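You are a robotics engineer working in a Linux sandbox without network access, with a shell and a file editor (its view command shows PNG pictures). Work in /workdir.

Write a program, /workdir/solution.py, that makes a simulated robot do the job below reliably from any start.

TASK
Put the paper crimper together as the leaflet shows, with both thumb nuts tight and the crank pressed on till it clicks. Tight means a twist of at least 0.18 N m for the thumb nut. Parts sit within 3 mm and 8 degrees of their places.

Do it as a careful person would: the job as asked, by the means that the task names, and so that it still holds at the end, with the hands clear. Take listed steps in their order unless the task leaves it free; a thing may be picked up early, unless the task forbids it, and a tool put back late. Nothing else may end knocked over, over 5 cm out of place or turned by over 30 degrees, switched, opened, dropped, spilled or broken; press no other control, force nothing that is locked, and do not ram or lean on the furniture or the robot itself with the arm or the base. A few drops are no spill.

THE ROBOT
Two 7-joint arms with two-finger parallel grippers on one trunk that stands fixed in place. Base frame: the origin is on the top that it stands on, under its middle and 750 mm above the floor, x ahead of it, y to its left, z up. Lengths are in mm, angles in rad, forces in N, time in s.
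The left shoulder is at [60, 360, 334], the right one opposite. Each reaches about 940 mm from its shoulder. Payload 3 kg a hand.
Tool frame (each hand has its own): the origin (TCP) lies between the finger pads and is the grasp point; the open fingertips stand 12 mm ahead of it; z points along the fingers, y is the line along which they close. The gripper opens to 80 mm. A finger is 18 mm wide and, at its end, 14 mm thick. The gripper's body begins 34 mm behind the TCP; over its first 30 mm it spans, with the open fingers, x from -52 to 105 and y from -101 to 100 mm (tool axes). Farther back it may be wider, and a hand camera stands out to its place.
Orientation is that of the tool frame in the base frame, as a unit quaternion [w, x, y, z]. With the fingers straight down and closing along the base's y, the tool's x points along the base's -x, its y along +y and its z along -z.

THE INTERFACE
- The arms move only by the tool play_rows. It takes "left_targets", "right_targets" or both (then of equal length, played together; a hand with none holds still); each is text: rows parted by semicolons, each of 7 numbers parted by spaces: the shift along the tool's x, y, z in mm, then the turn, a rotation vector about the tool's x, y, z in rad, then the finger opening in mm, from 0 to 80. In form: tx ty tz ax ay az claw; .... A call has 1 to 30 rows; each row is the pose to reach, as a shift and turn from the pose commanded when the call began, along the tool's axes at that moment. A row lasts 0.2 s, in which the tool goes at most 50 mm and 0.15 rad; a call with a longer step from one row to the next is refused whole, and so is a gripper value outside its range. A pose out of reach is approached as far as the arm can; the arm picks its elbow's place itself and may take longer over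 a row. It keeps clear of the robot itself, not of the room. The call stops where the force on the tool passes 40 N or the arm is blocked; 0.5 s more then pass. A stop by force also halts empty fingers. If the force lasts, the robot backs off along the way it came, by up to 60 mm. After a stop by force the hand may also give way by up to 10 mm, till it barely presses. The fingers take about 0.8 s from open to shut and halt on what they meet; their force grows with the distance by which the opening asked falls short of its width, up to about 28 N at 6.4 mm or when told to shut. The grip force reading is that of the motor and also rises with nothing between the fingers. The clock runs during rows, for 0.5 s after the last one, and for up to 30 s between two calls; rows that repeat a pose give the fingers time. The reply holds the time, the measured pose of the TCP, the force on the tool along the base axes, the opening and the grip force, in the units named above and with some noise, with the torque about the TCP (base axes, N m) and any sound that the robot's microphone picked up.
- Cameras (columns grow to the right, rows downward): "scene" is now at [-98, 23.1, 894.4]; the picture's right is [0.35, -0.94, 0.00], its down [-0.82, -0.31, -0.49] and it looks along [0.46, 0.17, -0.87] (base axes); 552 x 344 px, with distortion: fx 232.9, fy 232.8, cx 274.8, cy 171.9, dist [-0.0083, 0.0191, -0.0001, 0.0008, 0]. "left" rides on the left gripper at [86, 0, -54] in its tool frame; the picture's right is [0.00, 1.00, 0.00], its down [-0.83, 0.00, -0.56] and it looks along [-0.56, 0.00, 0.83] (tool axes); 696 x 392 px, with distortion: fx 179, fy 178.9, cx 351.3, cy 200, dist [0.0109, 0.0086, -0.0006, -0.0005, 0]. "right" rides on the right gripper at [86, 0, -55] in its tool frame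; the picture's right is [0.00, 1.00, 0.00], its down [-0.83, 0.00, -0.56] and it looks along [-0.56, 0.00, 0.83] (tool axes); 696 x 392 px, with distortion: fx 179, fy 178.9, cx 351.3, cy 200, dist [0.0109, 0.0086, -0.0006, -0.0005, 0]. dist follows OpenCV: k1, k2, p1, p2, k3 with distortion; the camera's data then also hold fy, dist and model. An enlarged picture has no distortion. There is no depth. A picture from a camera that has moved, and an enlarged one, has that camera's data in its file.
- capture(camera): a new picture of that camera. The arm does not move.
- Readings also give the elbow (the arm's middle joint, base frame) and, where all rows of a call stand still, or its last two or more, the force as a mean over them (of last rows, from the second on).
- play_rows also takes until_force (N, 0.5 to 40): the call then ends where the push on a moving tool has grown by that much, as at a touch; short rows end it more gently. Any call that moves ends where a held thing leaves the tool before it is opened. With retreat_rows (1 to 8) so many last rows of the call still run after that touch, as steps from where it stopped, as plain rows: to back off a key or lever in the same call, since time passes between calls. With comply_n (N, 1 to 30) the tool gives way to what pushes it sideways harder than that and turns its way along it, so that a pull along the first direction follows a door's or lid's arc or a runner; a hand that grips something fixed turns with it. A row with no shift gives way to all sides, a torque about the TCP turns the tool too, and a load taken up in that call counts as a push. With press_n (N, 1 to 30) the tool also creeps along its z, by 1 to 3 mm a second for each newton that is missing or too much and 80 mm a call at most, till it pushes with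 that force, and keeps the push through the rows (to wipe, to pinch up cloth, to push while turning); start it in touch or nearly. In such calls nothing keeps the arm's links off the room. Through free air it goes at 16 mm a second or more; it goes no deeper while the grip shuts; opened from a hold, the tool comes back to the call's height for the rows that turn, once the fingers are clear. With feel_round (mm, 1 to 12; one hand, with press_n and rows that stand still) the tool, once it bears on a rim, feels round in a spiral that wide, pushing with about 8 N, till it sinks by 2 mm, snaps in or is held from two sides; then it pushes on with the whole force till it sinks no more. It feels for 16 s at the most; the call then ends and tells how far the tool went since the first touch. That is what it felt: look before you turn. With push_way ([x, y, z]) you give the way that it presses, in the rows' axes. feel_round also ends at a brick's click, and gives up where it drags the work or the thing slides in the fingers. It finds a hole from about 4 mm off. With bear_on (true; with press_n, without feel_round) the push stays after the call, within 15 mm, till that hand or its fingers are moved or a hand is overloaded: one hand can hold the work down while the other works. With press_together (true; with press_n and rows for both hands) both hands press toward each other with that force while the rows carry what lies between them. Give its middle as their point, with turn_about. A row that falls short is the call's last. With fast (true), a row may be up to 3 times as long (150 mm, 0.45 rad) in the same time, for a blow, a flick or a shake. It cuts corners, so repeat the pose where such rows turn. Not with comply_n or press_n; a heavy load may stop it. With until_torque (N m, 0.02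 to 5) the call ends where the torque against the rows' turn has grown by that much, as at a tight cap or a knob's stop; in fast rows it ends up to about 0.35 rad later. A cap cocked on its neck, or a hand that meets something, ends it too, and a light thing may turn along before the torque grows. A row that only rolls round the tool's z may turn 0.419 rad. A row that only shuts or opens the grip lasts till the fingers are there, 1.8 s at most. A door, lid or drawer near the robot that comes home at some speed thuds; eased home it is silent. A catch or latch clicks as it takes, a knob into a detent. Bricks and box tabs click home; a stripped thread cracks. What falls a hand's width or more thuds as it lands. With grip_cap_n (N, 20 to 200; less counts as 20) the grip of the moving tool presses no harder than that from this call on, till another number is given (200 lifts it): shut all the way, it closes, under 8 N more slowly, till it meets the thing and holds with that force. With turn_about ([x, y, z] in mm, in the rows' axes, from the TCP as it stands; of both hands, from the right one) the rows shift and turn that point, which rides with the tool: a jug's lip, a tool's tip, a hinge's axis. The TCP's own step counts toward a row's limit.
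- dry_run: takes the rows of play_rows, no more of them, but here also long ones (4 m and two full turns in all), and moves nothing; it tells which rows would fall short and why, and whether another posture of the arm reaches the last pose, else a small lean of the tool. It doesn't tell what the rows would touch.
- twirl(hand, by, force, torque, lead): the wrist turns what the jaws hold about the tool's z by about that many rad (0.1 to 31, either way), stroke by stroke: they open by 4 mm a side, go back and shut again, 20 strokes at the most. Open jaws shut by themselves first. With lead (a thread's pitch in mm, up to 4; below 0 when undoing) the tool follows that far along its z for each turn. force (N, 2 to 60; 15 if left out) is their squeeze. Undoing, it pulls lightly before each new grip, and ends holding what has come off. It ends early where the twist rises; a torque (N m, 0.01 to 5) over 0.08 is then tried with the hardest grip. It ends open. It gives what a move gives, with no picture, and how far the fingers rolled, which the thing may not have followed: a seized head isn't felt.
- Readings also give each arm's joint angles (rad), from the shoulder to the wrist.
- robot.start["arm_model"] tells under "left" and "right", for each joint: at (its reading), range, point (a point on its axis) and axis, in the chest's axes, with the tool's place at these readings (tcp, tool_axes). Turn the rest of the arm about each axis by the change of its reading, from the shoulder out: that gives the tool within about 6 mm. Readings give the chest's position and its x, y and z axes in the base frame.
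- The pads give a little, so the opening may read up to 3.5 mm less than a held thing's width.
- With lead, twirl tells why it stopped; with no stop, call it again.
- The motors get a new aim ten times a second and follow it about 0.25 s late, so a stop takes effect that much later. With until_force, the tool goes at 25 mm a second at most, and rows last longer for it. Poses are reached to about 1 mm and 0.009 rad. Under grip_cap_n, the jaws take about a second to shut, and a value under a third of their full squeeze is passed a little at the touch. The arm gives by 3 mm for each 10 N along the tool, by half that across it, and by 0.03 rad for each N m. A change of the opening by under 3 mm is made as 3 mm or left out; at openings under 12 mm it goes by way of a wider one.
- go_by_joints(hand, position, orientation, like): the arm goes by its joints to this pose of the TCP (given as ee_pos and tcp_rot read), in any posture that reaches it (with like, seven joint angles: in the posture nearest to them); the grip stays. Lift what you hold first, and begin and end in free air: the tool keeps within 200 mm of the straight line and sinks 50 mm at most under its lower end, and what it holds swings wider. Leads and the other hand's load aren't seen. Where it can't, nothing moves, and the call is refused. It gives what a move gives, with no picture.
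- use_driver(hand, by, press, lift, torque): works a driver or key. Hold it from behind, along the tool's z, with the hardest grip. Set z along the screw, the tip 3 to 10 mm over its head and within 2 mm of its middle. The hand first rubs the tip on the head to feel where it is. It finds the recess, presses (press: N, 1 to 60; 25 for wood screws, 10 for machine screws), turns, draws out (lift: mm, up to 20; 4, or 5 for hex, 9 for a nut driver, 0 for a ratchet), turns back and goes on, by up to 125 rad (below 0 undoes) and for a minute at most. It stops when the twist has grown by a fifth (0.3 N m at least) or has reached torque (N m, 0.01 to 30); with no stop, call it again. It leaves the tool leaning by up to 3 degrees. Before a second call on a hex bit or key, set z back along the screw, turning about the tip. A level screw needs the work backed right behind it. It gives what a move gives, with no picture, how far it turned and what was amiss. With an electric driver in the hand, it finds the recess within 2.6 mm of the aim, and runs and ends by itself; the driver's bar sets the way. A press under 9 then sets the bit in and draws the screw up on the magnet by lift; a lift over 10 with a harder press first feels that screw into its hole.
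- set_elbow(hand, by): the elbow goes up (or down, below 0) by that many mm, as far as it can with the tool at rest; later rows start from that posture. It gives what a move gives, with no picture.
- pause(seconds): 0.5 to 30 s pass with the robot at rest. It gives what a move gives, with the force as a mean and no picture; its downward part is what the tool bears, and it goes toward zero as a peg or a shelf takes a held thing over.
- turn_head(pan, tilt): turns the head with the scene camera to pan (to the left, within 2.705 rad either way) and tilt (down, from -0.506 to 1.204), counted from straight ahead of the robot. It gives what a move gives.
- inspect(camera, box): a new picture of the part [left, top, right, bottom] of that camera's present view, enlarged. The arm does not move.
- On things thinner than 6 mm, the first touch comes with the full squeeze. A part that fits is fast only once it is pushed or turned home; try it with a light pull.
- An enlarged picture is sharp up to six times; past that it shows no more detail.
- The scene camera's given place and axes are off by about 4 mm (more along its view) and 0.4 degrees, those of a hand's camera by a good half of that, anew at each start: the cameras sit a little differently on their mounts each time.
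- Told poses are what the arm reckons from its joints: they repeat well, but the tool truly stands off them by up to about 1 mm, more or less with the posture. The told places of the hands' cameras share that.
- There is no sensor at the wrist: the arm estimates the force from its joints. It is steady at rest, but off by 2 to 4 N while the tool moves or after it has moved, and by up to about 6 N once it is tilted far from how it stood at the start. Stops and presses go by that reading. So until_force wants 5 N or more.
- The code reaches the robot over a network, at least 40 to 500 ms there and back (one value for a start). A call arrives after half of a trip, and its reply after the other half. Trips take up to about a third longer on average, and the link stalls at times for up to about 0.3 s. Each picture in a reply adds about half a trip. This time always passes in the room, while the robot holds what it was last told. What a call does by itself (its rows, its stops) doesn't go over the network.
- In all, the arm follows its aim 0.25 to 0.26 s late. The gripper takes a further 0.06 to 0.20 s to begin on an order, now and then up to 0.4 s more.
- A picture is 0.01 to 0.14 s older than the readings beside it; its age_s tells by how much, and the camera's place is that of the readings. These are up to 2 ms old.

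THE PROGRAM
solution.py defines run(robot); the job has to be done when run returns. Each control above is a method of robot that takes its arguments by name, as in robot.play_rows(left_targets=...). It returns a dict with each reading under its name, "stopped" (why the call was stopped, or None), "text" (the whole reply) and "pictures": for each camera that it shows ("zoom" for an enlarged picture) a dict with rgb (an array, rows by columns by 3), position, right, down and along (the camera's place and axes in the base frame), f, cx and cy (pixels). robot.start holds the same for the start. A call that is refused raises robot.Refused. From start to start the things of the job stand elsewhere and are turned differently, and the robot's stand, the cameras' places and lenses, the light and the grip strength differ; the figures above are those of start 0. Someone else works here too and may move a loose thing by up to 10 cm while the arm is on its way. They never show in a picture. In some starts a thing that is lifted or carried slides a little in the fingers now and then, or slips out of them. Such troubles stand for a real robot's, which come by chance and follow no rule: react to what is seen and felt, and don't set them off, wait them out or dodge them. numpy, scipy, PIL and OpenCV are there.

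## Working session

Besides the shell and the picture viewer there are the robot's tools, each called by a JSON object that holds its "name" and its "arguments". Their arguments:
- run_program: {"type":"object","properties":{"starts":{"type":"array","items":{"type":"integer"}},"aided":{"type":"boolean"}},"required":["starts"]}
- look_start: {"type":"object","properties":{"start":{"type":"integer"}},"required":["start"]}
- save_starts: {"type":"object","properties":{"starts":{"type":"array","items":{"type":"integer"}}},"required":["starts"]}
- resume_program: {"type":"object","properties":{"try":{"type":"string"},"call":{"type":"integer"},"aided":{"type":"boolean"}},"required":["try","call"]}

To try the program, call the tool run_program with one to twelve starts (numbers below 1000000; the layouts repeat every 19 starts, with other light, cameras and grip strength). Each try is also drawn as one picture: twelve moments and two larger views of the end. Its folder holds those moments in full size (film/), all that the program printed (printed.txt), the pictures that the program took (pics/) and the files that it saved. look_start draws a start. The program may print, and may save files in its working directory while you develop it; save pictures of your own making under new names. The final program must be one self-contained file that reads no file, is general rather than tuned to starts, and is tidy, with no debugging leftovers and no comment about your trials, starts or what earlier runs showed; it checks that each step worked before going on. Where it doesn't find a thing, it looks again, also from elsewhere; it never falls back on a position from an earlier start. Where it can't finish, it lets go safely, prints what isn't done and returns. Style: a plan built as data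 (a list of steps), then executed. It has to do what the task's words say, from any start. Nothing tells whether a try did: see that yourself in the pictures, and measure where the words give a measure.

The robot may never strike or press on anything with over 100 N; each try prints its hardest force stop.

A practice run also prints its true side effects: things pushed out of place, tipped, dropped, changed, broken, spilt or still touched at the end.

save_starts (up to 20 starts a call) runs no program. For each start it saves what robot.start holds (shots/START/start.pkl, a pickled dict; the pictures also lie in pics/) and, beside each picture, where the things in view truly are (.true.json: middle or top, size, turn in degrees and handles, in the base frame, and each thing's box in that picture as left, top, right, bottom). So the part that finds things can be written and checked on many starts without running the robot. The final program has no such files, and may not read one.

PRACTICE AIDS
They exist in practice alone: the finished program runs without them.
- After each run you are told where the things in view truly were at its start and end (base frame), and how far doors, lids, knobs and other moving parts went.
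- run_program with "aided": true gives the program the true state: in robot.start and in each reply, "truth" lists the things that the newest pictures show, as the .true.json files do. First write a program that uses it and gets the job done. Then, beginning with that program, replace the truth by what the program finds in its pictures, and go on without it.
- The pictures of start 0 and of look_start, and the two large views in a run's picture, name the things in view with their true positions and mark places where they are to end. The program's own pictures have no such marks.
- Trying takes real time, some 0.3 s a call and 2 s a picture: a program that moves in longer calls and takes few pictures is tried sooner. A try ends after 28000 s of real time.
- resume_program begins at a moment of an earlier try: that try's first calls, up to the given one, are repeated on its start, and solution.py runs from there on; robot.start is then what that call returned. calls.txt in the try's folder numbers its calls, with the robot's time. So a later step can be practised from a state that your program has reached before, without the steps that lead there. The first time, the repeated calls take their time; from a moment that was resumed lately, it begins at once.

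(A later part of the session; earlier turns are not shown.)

View /workdir/dev/m1.png

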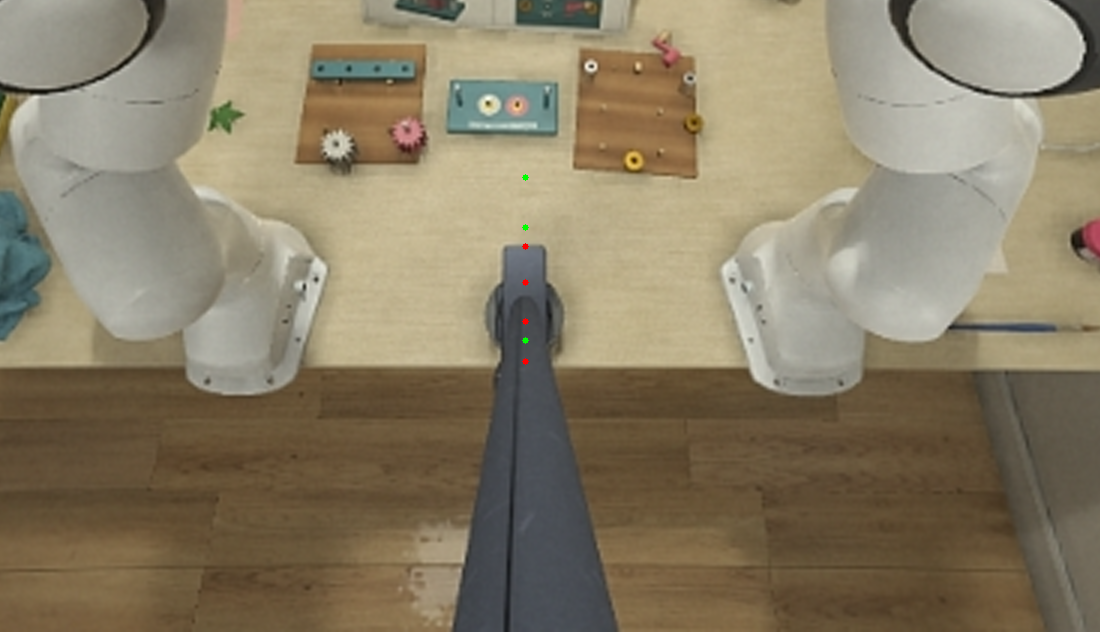

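```bash
cd /workdir && ls -la src dev && cat src/10_geometry.py src/20_shapes.py
```

```text
dev:
total 82692
drwxr-xr-x 2 agent agent     4096 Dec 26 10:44 .
drwxr-xr-x 8 agent agent     4096 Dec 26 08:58 ..
-rw-r--r-- 1 agent agent  2562814 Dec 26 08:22 all0.png
-rw-r--r-- 1 agent agent  2812567 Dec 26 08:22 all1.png
-rw-r--r-- 1 agent agent      573 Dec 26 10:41 env.py
-rw-r--r-- 1 agent agent     3712 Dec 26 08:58 exp1.py
-rw-r--r-- 1 agent agent     1179 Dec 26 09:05 exp2.py
-rw-r--r-- 1 agent agent     5732 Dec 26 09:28 exp3.py
-rw-r--r-- 1 agent agent      794 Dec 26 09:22 exp4.py
-rw-r--r-- 1 agent agent     1590 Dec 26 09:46 exp5.py
-rw-r--r-- 1 agent agent     1690 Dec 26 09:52 exp6.py
-rw-r--r-- 1 agent agent     2016 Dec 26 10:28 exp7.py
-rw-r--r-- 1 agent agent     5950 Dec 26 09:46 exp_lib.py
-rw-r--r-- 1 agent agent      850 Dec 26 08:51 eyes.pkl
-rw-r--r-- 1 agent agent     2270 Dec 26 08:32 kin.py
-rw-r--r-- 1 agent agent      351 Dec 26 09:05 lay.py
-rw-r--r-- 1 agent agent     2566 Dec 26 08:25 lib0.py
-rw-r--r-- 1 agent agent     5036 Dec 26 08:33 lib1.py
-rw-r--r-- 1 agent agent   651650 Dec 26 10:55 m1.png
-rw-r--r-- 1 agent agent  2033526 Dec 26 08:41 m2.png
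-rw-r--r-- 1 agent agent     2660 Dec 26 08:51 measure.py
-rw-r--r-- 1 agent agent     3010 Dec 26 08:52 measure2.py
-rw-r--r-- 1 agent agent      854 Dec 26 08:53 measure3.py
-rw-r--r-- 1 agent agent      739 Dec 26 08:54 measure4.py
-rw-r--r-- 1 agent agent     1645 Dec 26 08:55 measure5.py
-rw-r--r-- 1 agent agent     1136 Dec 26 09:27 mkdata.py
-rw-r--r-- 1 agent agent      538 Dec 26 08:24 mont.py
-rw-r--r-- 1 agent agent      718 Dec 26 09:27 mosaic.py
-rw-r--r-- 1 agent agent      454 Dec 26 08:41 show.py
-rw-r--r-- 1 agent agent 76450856 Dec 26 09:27 survey.pkl
-rw-r--r-- 1 agent agent     1123 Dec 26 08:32 t1.py
-rw-r--r-- 1 agent agent      575 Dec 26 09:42 t2.py
-rw-r--r-- 1 agent agent     1321 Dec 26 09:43 t3.py
-rw-r--r-- 1 agent agent     1701 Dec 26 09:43 t4.py
-rw-r--r-- 1 agent agent     1846 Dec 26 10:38 t5.py
-rw-r--r-- 1 agent agent     1271 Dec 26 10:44 t6.py
-rw-r--r-- 1 agent agent      479 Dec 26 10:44 t7.py
-rw-r--r-- 1 agent agent     4110 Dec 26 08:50 vis0.py

src:
total 48
drwxr-xr-x 2 agent agent 4096 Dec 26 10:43 .
drwxr-xr-x 8 agent agent 4096 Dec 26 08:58 ..
-rw-r--r-- 1 agent agent 1369 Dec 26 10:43 10_geometry.py
-rw-r--r-- 1 agent agent 8525 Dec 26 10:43 20_shapes.py
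-rw-r--r-- 1 agent agent 6381 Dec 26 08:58 30_vision.py
-rw-r--r-- 1 agent agent 8374 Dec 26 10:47 40_survey.py
-rw-r--r-- 1 agent agent 2549 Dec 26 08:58 50_arm.py
from itertools import product

import cv2
import numpy as np
from numpy.linalg import inv, norm
from scipy.spatial.transform import Rotation

UP = np.array([0.0, 0.0, 1.0])


# ---------------------------------------------------------------- poses (4 x 4, mm)

def pose(position=(0, 0, 0), rotation=np.eye(3)):
    T = np.eye(4)
    T[:3, :3], T[:3, 3] = rotation, position
    return T


def shift(x=0.0, y=0.0, z=0.0):
    return pose((x, y, z))


def turn(axis, degrees):
    return pose(rotation=Rotation.from_euler(axis, degrees, degrees=True).as_matrix())


def twist(v):
    return pose(v[:3], Rotation.from_rotvec(v[3:]).as_matrix())


def untwist(T):
    return np.r_[T[:3, 3], Rotation.from_matrix(T[:3, :3]).as_rotvec()]


def carry(T, points):
    return np.asarray(points, float) @ T[:3, :3].T + T[:3, 3]


def heading(T):
    """Direction of the x axis seen from above, in degrees."""
    return np.degrees(np.arctan2(T[1, 0], T[0, 0]))


def lean(T):
    """Angle of the z axis from the vertical, in degrees."""
    return np.degrees(np.arccos(np.clip(T[2, 2], -1, 1)))


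def wrap(angle, period=360.0):
    return (angle + period / 2) % period - period / 2


def downward(position, yaw, pitch=0.0):
    """Tool pose with the fingers down; a positive pitch raises the hand's camera."""
    return pose(position) @ turn('z', yaw) @ turn('y', 180 + pitch)


# ---------------------------------------------------------------- shapes of the things

def ring(x, y, z, radius, count=32):
    """Outline samples: rows of a point and the tangent there."""
    a = np.arange(count) * 2 * np.pi / count
    c, s, o = np.cos(a), np.sin(a), np.zeros(count)
    return np.c_[x + radius * c, y + radius * s, z + o, -s, c, o]


def line(a, b, count, spare=0.08):
    a, b = np.array(a, float), np.array(b, float)
    along = np.linspace(spare, 1 - spare, count)[:, None]
    return np.c_[a + along * (b - a), np.tile((b - a) / norm(b - a), (count, 1))]


def polygon(corners, z, count, spare=0.08):
    return np.vstack([line([*a, z], [*b, z], count, spare)
                      for a, b in zip(corners, np.roll(corners, -1, 0))])


def rectangle(x0, x1, y0, y1, z, count):
    return polygon(np.array([[x0, y0], [x1, y0], [x1, y1], [x0, y1]]), z, count)


def span(a, b, pitch):
    return np.linspace(a, b, int(np.ceil(abs(b - a) / pitch)) + 1)


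def hulls(rods=(), boxes=()):
    """Points that span each of the convex pieces."""
    pieces = [np.vstack([ring(x, y, z, radius, 16)[:, :3] for z in ends])
              for x, y, radius, *ends in rods]
    return pieces + [np.array(list(product(box[:2], box[2:4], box[4:]))) for box in boxes]


class Shape:
    """A rigid thing: its visible edges, and its bulk as upright rods and boxes.

    A rod is (x, y, radius, foot, top), a box (x0, x1, y0, y1, z0, z1).
    The sides of the rods in `smooth` show as straight edges.
    """

    def __init__(self, edges, rods=(), boxes=(), smooth=()):
        self.edges = np.vstack(edges)
        self.rods, self.boxes, self.smooth = list(rods), list(boxes), list(smooth)
        self.hulls = hulls(self.rods, self.boxes)
        skin = [self.edges[:, :3]]
        for x, y, radius, foot, top in self.rods:
            skin += [ring(x, y, z, radius, int(radius * 1.5) + 4)[:, :3] for z in span(foot, top, 7)]
        for x0, x1, y0, y1, z0, z1 in self.boxes:
            count = int(max(x1 - x0, y1 - y0) / 6) + 2
            skin += [rectangle(x0, x1, y0, y1, z, count)[:, :3] for z in (z0, z1)]
            skin.append([(x, y, z1) for x in span(x0, x1, 13) for y in span(y0, y1, 13)])
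        self.skin = np.vstack(skin)
        self.middle = (self.skin.min(0) + self.skin.max(0)) / 2

    def outline(self, eye):
        rows = [self.edges]
        for x, y, radius, foot, top in self.smooth:
            bearing = np.arctan2(eye[1] - y, eye[0] - x)
            half = np.arccos(min(radius / np.hypot(eye[0] - x, eye[1] - y), 1))
            for a in (bearing - half, bearing + half):
                at = x + radius * np.cos(a), y + radius * np.sin(a)
                rows.append(line([*at, foot], [*at, top], min(int((top - foot) / 2) + 2, 14)))
        return np.vstack(rows)

    def hides(self, eye, points, grow):
        """Which points lie behind the bulk, grown by so many mm, seen from the eye."""
        ray = points - eye
        ray[np.abs(ray) < 1e-9] = 1e-9
        hidden = np.zeros(len(points), bool)
        for x, y, radius, foot, top in self.rods:
            off = eye[:2] - (x, y)
            a, b = (ray[:, :2] ** 2).sum(1), ray[:, :2] @ off
            root = np.sqrt(np.maximum(b * b - a * (off @ off - (radius + grow) ** 2), 0))
            ends = (np.array([[foot - grow], [top + grow]]) - eye[2]) / ray[:, 2]
            enter = np.maximum((-b - root) / a, ends.min(0))
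            leave = np.minimum((-b + root) / a, ends.max(0))
            hidden |= (enter < leave) & (enter < 1) & (leave > 0)
        for box in self.boxes:
            low = (np.array(box[0::2]) - grow - eye) / ray
            high = (np.array(box[1::2]) + grow - eye) / ray
            enter, leave = np.minimum(low, high).max(1), np.maximum(low, high).min(1)
            hidden |= (enter < leave) & (enter < 1) & (leave > 0)
        return hidden


TEETH = 14
TOOTH = 360 / TEETH
PLATE_TOP, PIN_TOP, POST_TOP = 15.5, 35.0, 75.0
PIN_X, POST_X = 21.3, 65.0


def base_shape():
    """The x axis points from the white pin to the pink one."""
    edges = [rectangle(-82.1, 82.1, -42.2, 42.2, PLATE_TOP - 0.1, 16),
             rectangle(-82.4, 82.4, -42.4, 42.4, 0.6, 16)]
    rods = []
    for side in (-1, 1):
        edges += [ring(side * PIN_X, 0, PLATE_TOP + 0.05, 16.75, 48),
                  ring(side * PIN_X, 0, PLATE_TOP + 0.6, 8, 20),
                  ring(side * PIN_X, 0, PIN_TOP, 3, 16), ring(side * POST_X, 0, POST_TOP, 3, 20)]
        rods += [(side * PIN_X, 0, 4, PLATE_TOP + 1, PIN_TOP - 1),
                 (side * POST_X, 0, 4, PLATE_TOP + 1, POST_TOP - 1)]
    return Shape(edges, rods, [(-82.1, 82.1, -42.2, 42.2, 0.6, PLATE_TOP - 0.1)], rods)


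def roller_shape(height):
    """A tooth points along x."""
    corners = np.array([(r * np.cos(a + w / r), r * np.sin(a + w / r))
                        for a in np.radians(TOOTH * np.arange(TEETH))
                        for r, w in ((17.4, -2.7), (24, -1.05), (24, 1.05), (17.4, 2.7))])
    shaft = (0, 0, 4, 37, height - 1)
    edges = [polygon(corners, 36, 2, 0.3), polygon(corners, 0, 2, 0.3), ring(0, 0, height, 2.8, 16)]
    return Shape(edges, [(0, 0, 22.5, 0.5, 35), (0, 0, 17.4, 0, 36), shaft], smooth=[shaft])


def sleeve_shape():
    body = (0, 0, 9, 0.8, 38.2)
    edges = [ring(0, 0, 0.8, 9), ring(0, 0, 38.2, 9), ring(0, 0, 0.6, 4.45, 20),
             ring(0, 0, 38.4, 4.45, 20)]
    return Shape(edges, [body], smooth=[body])


def bridge_shape():
    edges = [rectangle(-77.8, 77.8, -13.9, 13.9, z, 14) for z in (0.1, 7.9)]
    edges += [ring(x, 0, z, 4.7, 20) for x in (-POST_X, -PIN_X, PIN_X, POST_X) for z in (0.1, 7.9)]
    return Shape(edges, boxes=[(-77.8, 77.8, -13.9, 13.9, 0.1, 7.9)])


def nut_shape():
    wheel, boss = (0, 0, 13.9, 5.3, 13.8), (0, 0, 8, 0.2, 5.3)
    edges = [ring(0, 0, 13.8, 13.9, 48), ring(0, 0, 5.3, 13.9, 48), ring(0, 0, 0.2, 8, 24),
             ring(0, 0, 13.8, 4.3, 20), ring(0, 0, 0.2, 4.3, 20)]
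    return Shape(edges, [wheel, boss], smooth=[wheel])


def crank_shape():
    """The hub stands on the origin, the arm runs along x to the knob."""
    hub, knob = (0, 0, 9, 0.5, 25.3), (35.2, 0, 8, 32, 46)
    edges = [ring(0, 0, 0.3, 8.8), ring(0, 0, 14, 9), ring(0, 0, 25.7, 8.6),
             ring(35.2, 0, 47.6, 7.1)]
    for z in (18.7, 25.2):
        edges += [line([10, y, z], [41.5, y, z], 10) for y in (-5.3, 5.3)]
        edges.append(line([41.9, -5, z], [41.9, 5, z], 3))
    return Shape(edges, [hub, knob, (35.2, 0, 5, 25.5, 32), (35.2, 0, 7.1, 46, 47.6)],
                 [(0, 41.9, -5.3, 5.3, 18.7, 25.2)], [hub, knob])


def board_shape(pegs, blocks):
    edges = [rectangle(-90, 90, -100, 100, 5.8, 24)]
    edges += [ring(x, y, top, radius, 12) for x, y, radius, _, top in pegs]
    edges += [rectangle(*block[:4], block[5], 2) for block in blocks]
    return Shape(edges, pegs, [(-90, 90, -100, 100, 0, 5.8)] + blocks, pegs)


def leaflet_shape():
    """The sheet, with y running up from the middle of its foot."""
    return Shape([rectangle(-210, 210, 0, 297, 0, 60)], boxes=[(-210, 210, 0, 297, -4, 0)])


def finger_shape(opening):
    """The fingers and the gripper's body in the tool frame; the edges are those of the pads."""
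    edges, boxes = [], [(-22, 22, -101, 101, -100, -34)]
    for side in (-1, 1):
        inner, outer = side * (opening / 2 + 1.5), side * (opening / 2 + 9.75)
        edges += [line([x, inner, z], [x, outer, z], 8, 0.15)
                  for x, z in ((8.85, PAD_BACK), (-8.85, PAD_BACK), (8.7, PAD_BACK + 15.5))]
        edges.append(line([8.85, outer, PAD_BACK], [8.7, outer, PAD_BACK + 15.5], 12))
        for near, far, z0, z1 in ((0, 14, PAD_BACK, 12), (8, 21, -16, PAD_BACK), (14, 28, -34, -14)):
            ys = sorted(side * (opening / 2 + y) for y in (near, far))
            boxes.append((-8.7, 8.7, *ys, z0, z1))
    return Shape(edges, boxes=boxes)


PAD_BACK = -5.0
SHAPES = {
    'base': base_shape(),
    'idler roller': roller_shape(48.2),
    'drive roller': roller_shape(63.2),
    'sleeve': sleeve_shape(),
    'bridge': bridge_shape(),
    'thumb nut': nut_shape(),
    'crank': crank_shape(),
    'leaflet': leaflet_shape(),
    'roller board': board_shape(
        [(x, -50.5, 3.4, 6, 21) for x in (-48, 48)],
        [(x - 4, x + 4, y, y + 7, 6, 22) for x in (-40, 40) for y in (23, 60)]),
    'fittings board': board_shape(
        [(-50, -70, 3.2, 6, 22), (35, -70, 3.2, 6, 22), (-50, -3, 2.9, 6, 15),
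         (35, -3, 2.9, 6, 15), (-35, 65, 3, 6, 18)], [(-5, 3, 59, 71, 6, 24)]),
}
```

```bash
cd /workdir && cat src/30_vision.py src/40_survey.py src/50_arm.py
```

```text
# ---------------------------------------------------------------- fitting shapes to pictures

class View:
    """An undistorted picture and the pose of its camera (x right, y down, z along)."""

    def __init__(self, picture, mount_error):
        axes = np.c_[picture['right'], picture['down'], picture['along']]
        self.told = pose(picture['position'], Rotation.from_matrix(axes).as_matrix())
        self.pose = self.told @ mount_error
        self.f, self.centre = picture['f'], np.array([picture['cx'], picture['cy']])
        self.rgb = picture['rgb']
        self.size = np.array(self.rgb.shape[1::-1])
        lab = cv2.cvtColor(self.rgb.astype(np.float32) / 255, cv2.COLOR_RGB2Lab)
        self.lab = cv2.GaussianBlur(lab, (0, 0), 0.9) * np.float32([1, 1.3, 1.3])
        self.screens = []

    def project(self, points):
        d = (points - self.pose[:3, 3]) @ self.pose[:3, :3]
        return self.f * d[..., :2] / np.maximum(d[..., 2:], 1) + self.centre

    def holds(self, pixels):
        return ((pixels > 3) & (pixels < self.size - 4)).all(-1)

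    def seen(self, shape, T, around=()):
        """The outline points of a shape that show in the picture, their pixels and normals."""
        eye = self.pose[:3, 3]
        own = carry(inv(T), eye)
        rows = shape.outline(own)
        rows = rows[~shape.hides(own, rows[:, :3], -0.15)]
        points = carry(T, rows[:, :3])
        pixels = self.project(points)
        shown = self.holds(pixels)
        for other, place in [*around, *self.screens]:
            if other.edges is not shape.edges or not np.allclose(place, T):
                back = inv(place)
                shown &= ~other.hides(carry(back, eye), carry(back, points), 0.6)
        along = self.project(points + 0.05 * rows[:, 3:] @ T[:3, :3].T) - pixels
        normals = along[:, ::-1] * [-1, 1] / np.maximum(norm(along, axis=1), 1e-9)[:, None]
        return points[shown], pixels[shown], normals[shown]

    def nearest_edges(self, pixels, normals, reach):
        """Signed distance in pixels along each normal to the likeliest edge, and its contrast."""
        steps = np.arange(-np.ceil(reach) - 2, np.ceil(reach) + 3)
        rungs = pixels[:, None] + steps[:, None] * normals[:, None]
        aside = normals[:, None, ::-1] * [1, -1]
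        profile = sum(sample(self.lab, rungs + k * aside) for k in (-1.2, 0, 1.2)) / 3
        slope = norm(profile[:, 2:] - profile[:, :-2], axis=2) / 2
        before, at, after = slope[:, :-2], slope[:, 1:-1], slope[:, 2:]
        merit = (at >= before) * (at >= after) * np.sqrt(at) * np.exp(-(steps[2:-2] / reach) ** 2)
        best = np.arange(len(pixels)), merit.argmax(1)
        a, b, c = before[best], at[best], after[best]
        found = merit[best] > 0
        fine = found * 0.5 * (a - c) / np.minimum(a - 2 * b + c, -1e-6)
        return steps[2:-2][best[1]] + fine, b * found

    def misfit(self, shape, T, around, reach):
        """For each outline point: its place, its pull in mm, the pull's direction and weight."""
        points, pixels, normals = self.seen(shape, T, around)
        if not len(points):
            return points, np.zeros(0), points, np.zeros(0)
        scale = self.f / ((points - self.pose[:3, 3]) @ self.pose[:3, 2])
        reach = max(reach, 1.5 / scale.mean())
        off, contrast = self.nearest_edges(pixels, normals, min(reach * scale.mean(), 60))
        ways = np.c_[normals, -(normals * (pixels - self.centre)).sum(1) / self.f]
        pull = off / scale
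        weight = np.clip((contrast - 0.6) / 1.6, 0, 1) / (1 + (2.5 * pull / reach) ** 2)
        return points, pull, ways @ self.pose[:3, :3].T, weight


def sample(image, pixels):
    pixels = pixels.astype(np.float32)
    return cv2.remap(image, pixels[..., 0], pixels[..., 1], cv2.INTER_LINEAR,
                     borderMode=cv2.BORDER_REPLICATE)


def lever(points, ways, frame):
    """How far each point moves along its way for a small twist of the frame."""
    R = frame[:3, :3]
    return np.c_[ways @ R, np.cross(points - frame[:3, 3], ways) @ R]


def fit(views, shape, T, slack, around=(), reach=3.0, axes=np.eye(3)):
    """Pulls the shape's outline onto the edges in the views.

    `slack` tells how far T may be off: along the axes in mm, then about them in degrees.
    """
    stiffness = (0.6 / (np.array(slack) * [1, 1, 1, *np.radians([1, 1, 1])])) ** 2
    frame = pose(carry(T, shape.middle), axes)
    start, moved = inv(frame) @ T, np.zeros(6)
    for reach in np.geomspace(reach, 0.5, 8):
        A, b = np.diag(stiffness), -stiffness * moved
        for view in views:
            points, pull, ways, weight = view.misfit(shape, T, around, reach)
            J = lever(points, ways, frame @ pose(moved[:3]))
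            A, b = A + J.T @ (J * weight[:, None]), b + J.T @ (weight * pull)
        step = np.linalg.solve(A, b)
        moved = untwist(pose(moved[:3] + step[:3], (twist(step) @ twist(moved))[:3, :3]))
        T = frame @ twist(moved) @ start
    return T


def support(views, shape, T, around=()):
    """The share of the shape's outline that lies on edges in the views."""
    weights = [view.misfit(shape, T, around, 0.9)[3] for view in views]
    return sum(w.sum() for w in weights) / max(sum(len(w) for w in weights), 25)


def fit_mount(base_views, base, around, finger_views):
    """How a hand's camera truly sits, from views of the base and of the hand's own pads."""
    error = np.eye(4)
    stiffness = np.r_[1e-3, 1e-3, 0.3, 2e3, 2e3, 1e-3, [0.1] * 3, [2e4] * 3]
    for reach in np.geomspace(4, 0.5, 12):
        A, b = np.diag(stiffness), np.zeros(12)
        b[6:] = -stiffness[6:] * untwist(error)
        subjects = [(view, SHAPES['base'], base, around, 1) for view in base_views]
        subjects += [(view, *view.screens[0], (), 0) for view in finger_views]
        for view, shape, T, others, loose in subjects:
            view.pose = view.told @ error
            points, pull, ways, weight = view.misfit(shape, T, others, reach)
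            J = np.c_[loose * lever(points, ways, base), -lever(points, ways, view.pose)]
            A, b = A + J.T @ (J * weight[:, None]), b + J.T @ (weight * pull)
        step = np.linalg.solve(A, b)
        base, error = base @ twist(step[:6]), error @ twist(step[6:])
    for view in [*base_views, *finger_views]:
        view.pose = view.told @ error
    return error, base



# ---------------------------------------------------------------- finding things on the table

class Thing:
    def __init__(self, kind, place):
        self.kind, self.shape, self.pose = kind, SHAPES[kind], place

    def __iter__(self):
        return iter((self.shape, self.pose))

    @property
    def middle(self):
        return carry(self.pose, self.shape.middle)


def attitudes(tilt, azimuths=(0,), spins=(0,)):
    return [turn('z', a) @ turn('y', tilt) @ turn('z', s) for a in azimuths for s in spins]


def roller_looks(tint, coloured_from):
    standing = attitudes(0, np.arange(3) * TOOTH / 3) + attitudes(12, range(0, 360, 60), (0, 13))
    return [(tint, hulls([(0, 0, 22, coloured_from, 36)]), standing),
            (tint, hulls([(0, 0, 21, 0, 36)]), attitudes(90, range(0, 360, 20)))]


BOARD_LOOKS = [('wood', hulls(boxes=[(-90, 90, -100, 100, 0, 6)]), attitudes(0, range(0, 360, 4)))]

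# Colours as log(red / green) and log(blue / green), counted from the table top's.
TINTS = {'table': (0, 0), 'wood': (0.22, -0.18), 'teal': (-0.37, 0.2), 'white': (-0.05, 0.13),
         'pink': (0.42, 0.22), 'brass': (0.19, -0.7)}

# For each kind, in the order of the search: its colour, the coloured pieces, the ways it may rest.
LOOKS = {
    'base': [('teal', SHAPES['base'].hulls[-1:], attitudes(0, range(0, 180, 6)))],
    'leaflet': [('print', hulls(boxes=[(-210, 210, 0, 50, 0, 0)]),
                 [turn('z', a) @ turn('x', 63) for a in range(-120, -59, 3)])],
    'fittings board': BOARD_LOOKS,
    'roller board': BOARD_LOOKS,
    'bridge': [('teal', SHAPES['bridge'].hulls, attitudes(0, range(0, 180, 6)))],
    'drive roller': roller_looks('pink', 0),
    'idler roller': roller_looks('white', 33),
    'crank': [('pink', SHAPES['crank'].hulls[::4],
               attitudes(90, range(0, 360, 10), (-90, 90)) + attitudes(0, range(0, 360, 20)))],
    'thumb nut': [('brass', SHAPES['thumb nut'].hulls,
                   attitudes(0) + attitudes(35, range(0, 360, 45)) + attitudes(180)
                   + attitudes(90, range(0, 360, 45)))],
    'sleeve': [('white', hulls([(0, 0, 9, 38, 39)]), attitudes(0)),
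               ('white', hulls([(0, 0, 7.5, 0, 39)]), attitudes(90, range(0, 180, 12)))],
}


def floor_height(things, points):
    """The height of the table top, or of a board on it, under the points."""
    height = np.zeros(np.shape(points)[:-1])
    for thing in things:
        if 'board' in thing.kind:
            over = np.abs(carry(inv(thing.pose), points)[..., :2]) < (90, 100)
            height = np.maximum(height, 6 * over.all(-1))
    return height


class Survey:
    """Pictures taken from one place, laid flat on the table at 1 mm a pixel and sorted by colour."""

    def __init__(self, views, region):
        self.views, self.eye = views, views[0].pose[:3, 3]
        x0, x1, y0, y1 = region
        self.corner = np.array([x0, y0])
        ground = np.dstack(np.meshgrid(np.arange(x0, x1), np.arange(y0, y1), [0.0]))
        rgb, central = np.zeros(ground.shape, np.float32), np.full(ground.shape[:2], 0.495)
        for view in views:
            pixels = view.project(ground)
            outward = np.abs(pixels / view.size - 0.5).max(-1)
            better = outward < central
            rgb[better], central[better] = sample(view.rgb, pixels)[better], outward[better]
        shown = central < 0.495
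        level = np.log(cv2.GaussianBlur(rgb, (0, 0), 0.8) + 8)
        tint = level[..., ::2] - level[..., 1:2]
        tint -= np.median(tint[shown][::7], 0)
        nearest = np.argmin([((tint - np.float32(t)) ** 2).sum(-1) for t in TINTS.values()], 0)
        self.fields = {name: np.float32(shown * (2 * (nearest == k) - 1))
                       for k, name in enumerate(TINTS)}
        self.fields['print'] = np.max([self.fields[name] for name in ('white', 'teal', 'pink')], 0)

    def flatten(self, points):
        drop = self.eye[2] / np.maximum(self.eye[2] - points[..., 2:], 1)
        return (self.eye + (points - self.eye) * drop)[..., :2] - self.corner

    def share(self, tint, points):
        return sample(self.fields[tint], self.flatten(points)[None]).mean()

    def cover(self, thing):
        """Takes a known thing out of the search; what lies on a board stays in it."""
        for piece in thing.shape.hulls:
            outline = cv2.convexHull(np.int32(self.flatten(carry(thing.pose, piece)).round()))
            for tint in ['wood'] if 'board' in thing.kind else self.fields:
                cv2.fillConvexPoly(self.fields[tint], outline, 0)
                cv2.polylines(self.fields[tint], [outline], True, 0, 3)

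    def seeds(self, tint, size):
        """Places on the table behind the densest patches of a colour."""
        shrunk = cv2.resize(np.maximum(self.fields[tint], 0), None, fx=0.25, fy=0.25,
                            interpolation=cv2.INTER_AREA)
        near, wide = (cv2.GaussianBlur(shrunk, (0, 0), size / k) for k in (14, 6))
        density = near - wide
        peaks = np.argwhere((density > 0.08) & (density == cv2.dilate(density, np.ones((5, 5)))))
        peaks = sorted(peaks, key=lambda peak: -density[tuple(peak)])
        return [np.r_[4 * peak[::-1] + 1.5 + self.corner, 0] for peak in peaks[:10]]

    def match(self, tint, pieces, T, size):
        """Slides a silhouette over its colour; gives the best match (1 at most) and that pose."""
        outlines = [self.flatten(carry(T, piece)) for piece in pieces]
        grain, roam = max(1, round(size / 55)), 12 + np.ptp(pieces[0], axis=0).max() / 2
        low = np.vstack(outlines).min(0) - 5 * grain
        extent = np.int32((np.vstack(outlines).max(0) - low) / grain + 6)
        inside = np.zeros(extent[::-1], np.uint8)
        for outline in outlines:
            corners = np.int32((outline - low) / grain * 16)
            cv2.fillConvexPoly(inside, cv2.convexHull(corners), 1, shift=4)
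        rim = cv2.dilate(inside, np.ones((7, 7))) - inside
        steps = int(roam / grain)
        window = cv2.warpAffine(self.fields[tint], np.c_[np.eye(2) * grain, low - steps * grain],
                                tuple(extent + 2 * steps), flags=cv2.WARP_INVERSE_MAP)
        stencil = np.float32(inside / inside.sum() - rim / rim.sum()) / 2
        _, score, _, at = cv2.minMaxLoc(cv2.matchTemplate(window, stencil, cv2.TM_CCORR))
        nearer = 1 - carry(T, pieces[0]).mean(0)[2] / self.eye[2]
        return score, shift(*(np.array(at) - steps) * grain * nearer) @ T

    def guesses(self, kind, things):
        """Lists of matches and poses, one list for each patch of the thing's colour."""
        shape = SHAPES[kind]
        for tint, pieces, rests in LOOKS[kind]:
            points = np.vstack(pieces)
            size = np.sqrt(np.prod(np.sort(np.ptp(points, axis=0))[1:]))
            for seed in self.seeds(tint, size):
                floor, matches = floor_height(things, seed), []
                for R in rests:
                    T = shift(z=floor - carry(R, shape.skin)[:, 2].min()) @ R
                    middle = carry(T, points.mean(0))
                    behind = seed + (self.eye - seed) * middle[2] / self.eye[2]
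                    matches.append(self.match(tint, pieces, pose(behind - middle) @ T, size))
                yield sorted(matches, key=lambda match: -match[0])

    def find(self, kind, things):
        """The likeliest thing of a kind that is not among the known ones, or None."""
        shape, best, found = SHAPES[kind], (0, 0, 0), None
        for matches in sorted(self.guesses(kind, things), key=lambda m: -m[0][0])[:3]:
            for score, T in matches[:10]:
                if score < max(0.3, matches[0][0] - 0.12):
                    break
                views = [min(self.views, key=lambda view: np.abs(
                    view.project(carry(T, shape.middle)) / view.size - 0.5).max())]
                flat = kind in ('base', 'leaflet') or 'board' in kind
                slack = [4, 4, 0.1, 0.1, 0.1, 4] if flat else [4, 4, 0.5, 5, 5, 6]
                views = self.views if flat else views
                T = fit(views, shape, T, slack, things, reach=6 if flat else 4)
                edges = support(views, shape, T, things)
                if score + 2 * edges > best[0]:
                    best, found = (score + 2 * edges, score, edges), Thing(kind, T)
        if found: found.merit = best
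        return found

# ---------------------------------------------------------------- the arms

class Chain:
    """Kinematics of one arm, for many postures at once."""

    def __init__(self, start, side):
        model = start['arm_model'][side]
        chest = pose(start['chest position'], np.array(start['chest axes']).T)
        self.at = np.array(model['at'])
        self.low, self.high = np.array(model['range']).T
        self.points = carry(chest, model['point'])
        axes = np.array(model['axis']) @ chest[:3, :3].T
        self.axes = axes / norm(axes, axis=1)[:, None]
        self.skews = np.array([np.cross(np.eye(3), axis) for axis in self.axes])
        tool = Rotation.from_matrix(np.array(model['tool_axes']).T).as_matrix()
        self.tool = chest @ pose(model['tcp'], tool)

    def forward(self, q):
        """Tool poses, and a point on each joint's axis and that axis."""
        T = np.tile(np.eye(4), (len(q), 1, 1))
        points, axes = np.empty((2, len(q), 7, 3))
        for i, skew in enumerate(self.skews):
            R = T[:, :3, :3]
            points[:, i], axes[:, i] = R @ self.points[i] + T[:, :3, 3], R @ self.axes[i]
            angle = (q[:, i] - self.at[i])[:, None, None]
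            R = R @ (np.eye(3) + np.sin(angle) * skew + (1 - np.cos(angle)) * (skew @ skew))
            T[:, :3, :3], T[:, :3, 3] = R, points[:, i] - R @ self.points[i]
        return T @ self.tool, points, axes

    def solve(self, goals, q, rounds=45):
        """Postures near q that reach the goals, and their room to the joints' ends (or -1)."""
        middle, half = (self.low + self.high) / 2, (self.high - self.low) / 2
        for left in range(rounds, 0, -1):
            T, points, axes = self.forward(q)
            turns = Rotation.from_matrix(goals[:, :3, :3] @ T[:, :3, :3].transpose(0, 2, 1))
            error = np.c_[(goals - T)[:, :3, 3] / 300, turns.as_rotvec()]
            Jt = np.concatenate([np.cross(axes, T[:, None, :3, 3] - points) / 300, axes], 2)
            J = Jt.transpose(0, 2, 1)
            u = (q - middle) / half
            ease = -0.25 * (left > 6) * (u ** 5 + u * [0, 0, 0.5, 0, 0, 0, 0])
            rest = error[..., None] - J @ ease[..., None]
            step = ease + (Jt @ np.linalg.solve(J @ Jt + 1e-3 * np.eye(6), rest))[..., 0]
            step *= 0.4 / np.maximum(np.abs(step).max(1, keepdims=True), 0.4)
            q = np.clip(q + step, self.low, self.high)
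        room = np.minimum(q - self.low, self.high - q).min(1)
        return q, np.where(np.abs(error).max(1) < 0.004, room, -1.0)
```

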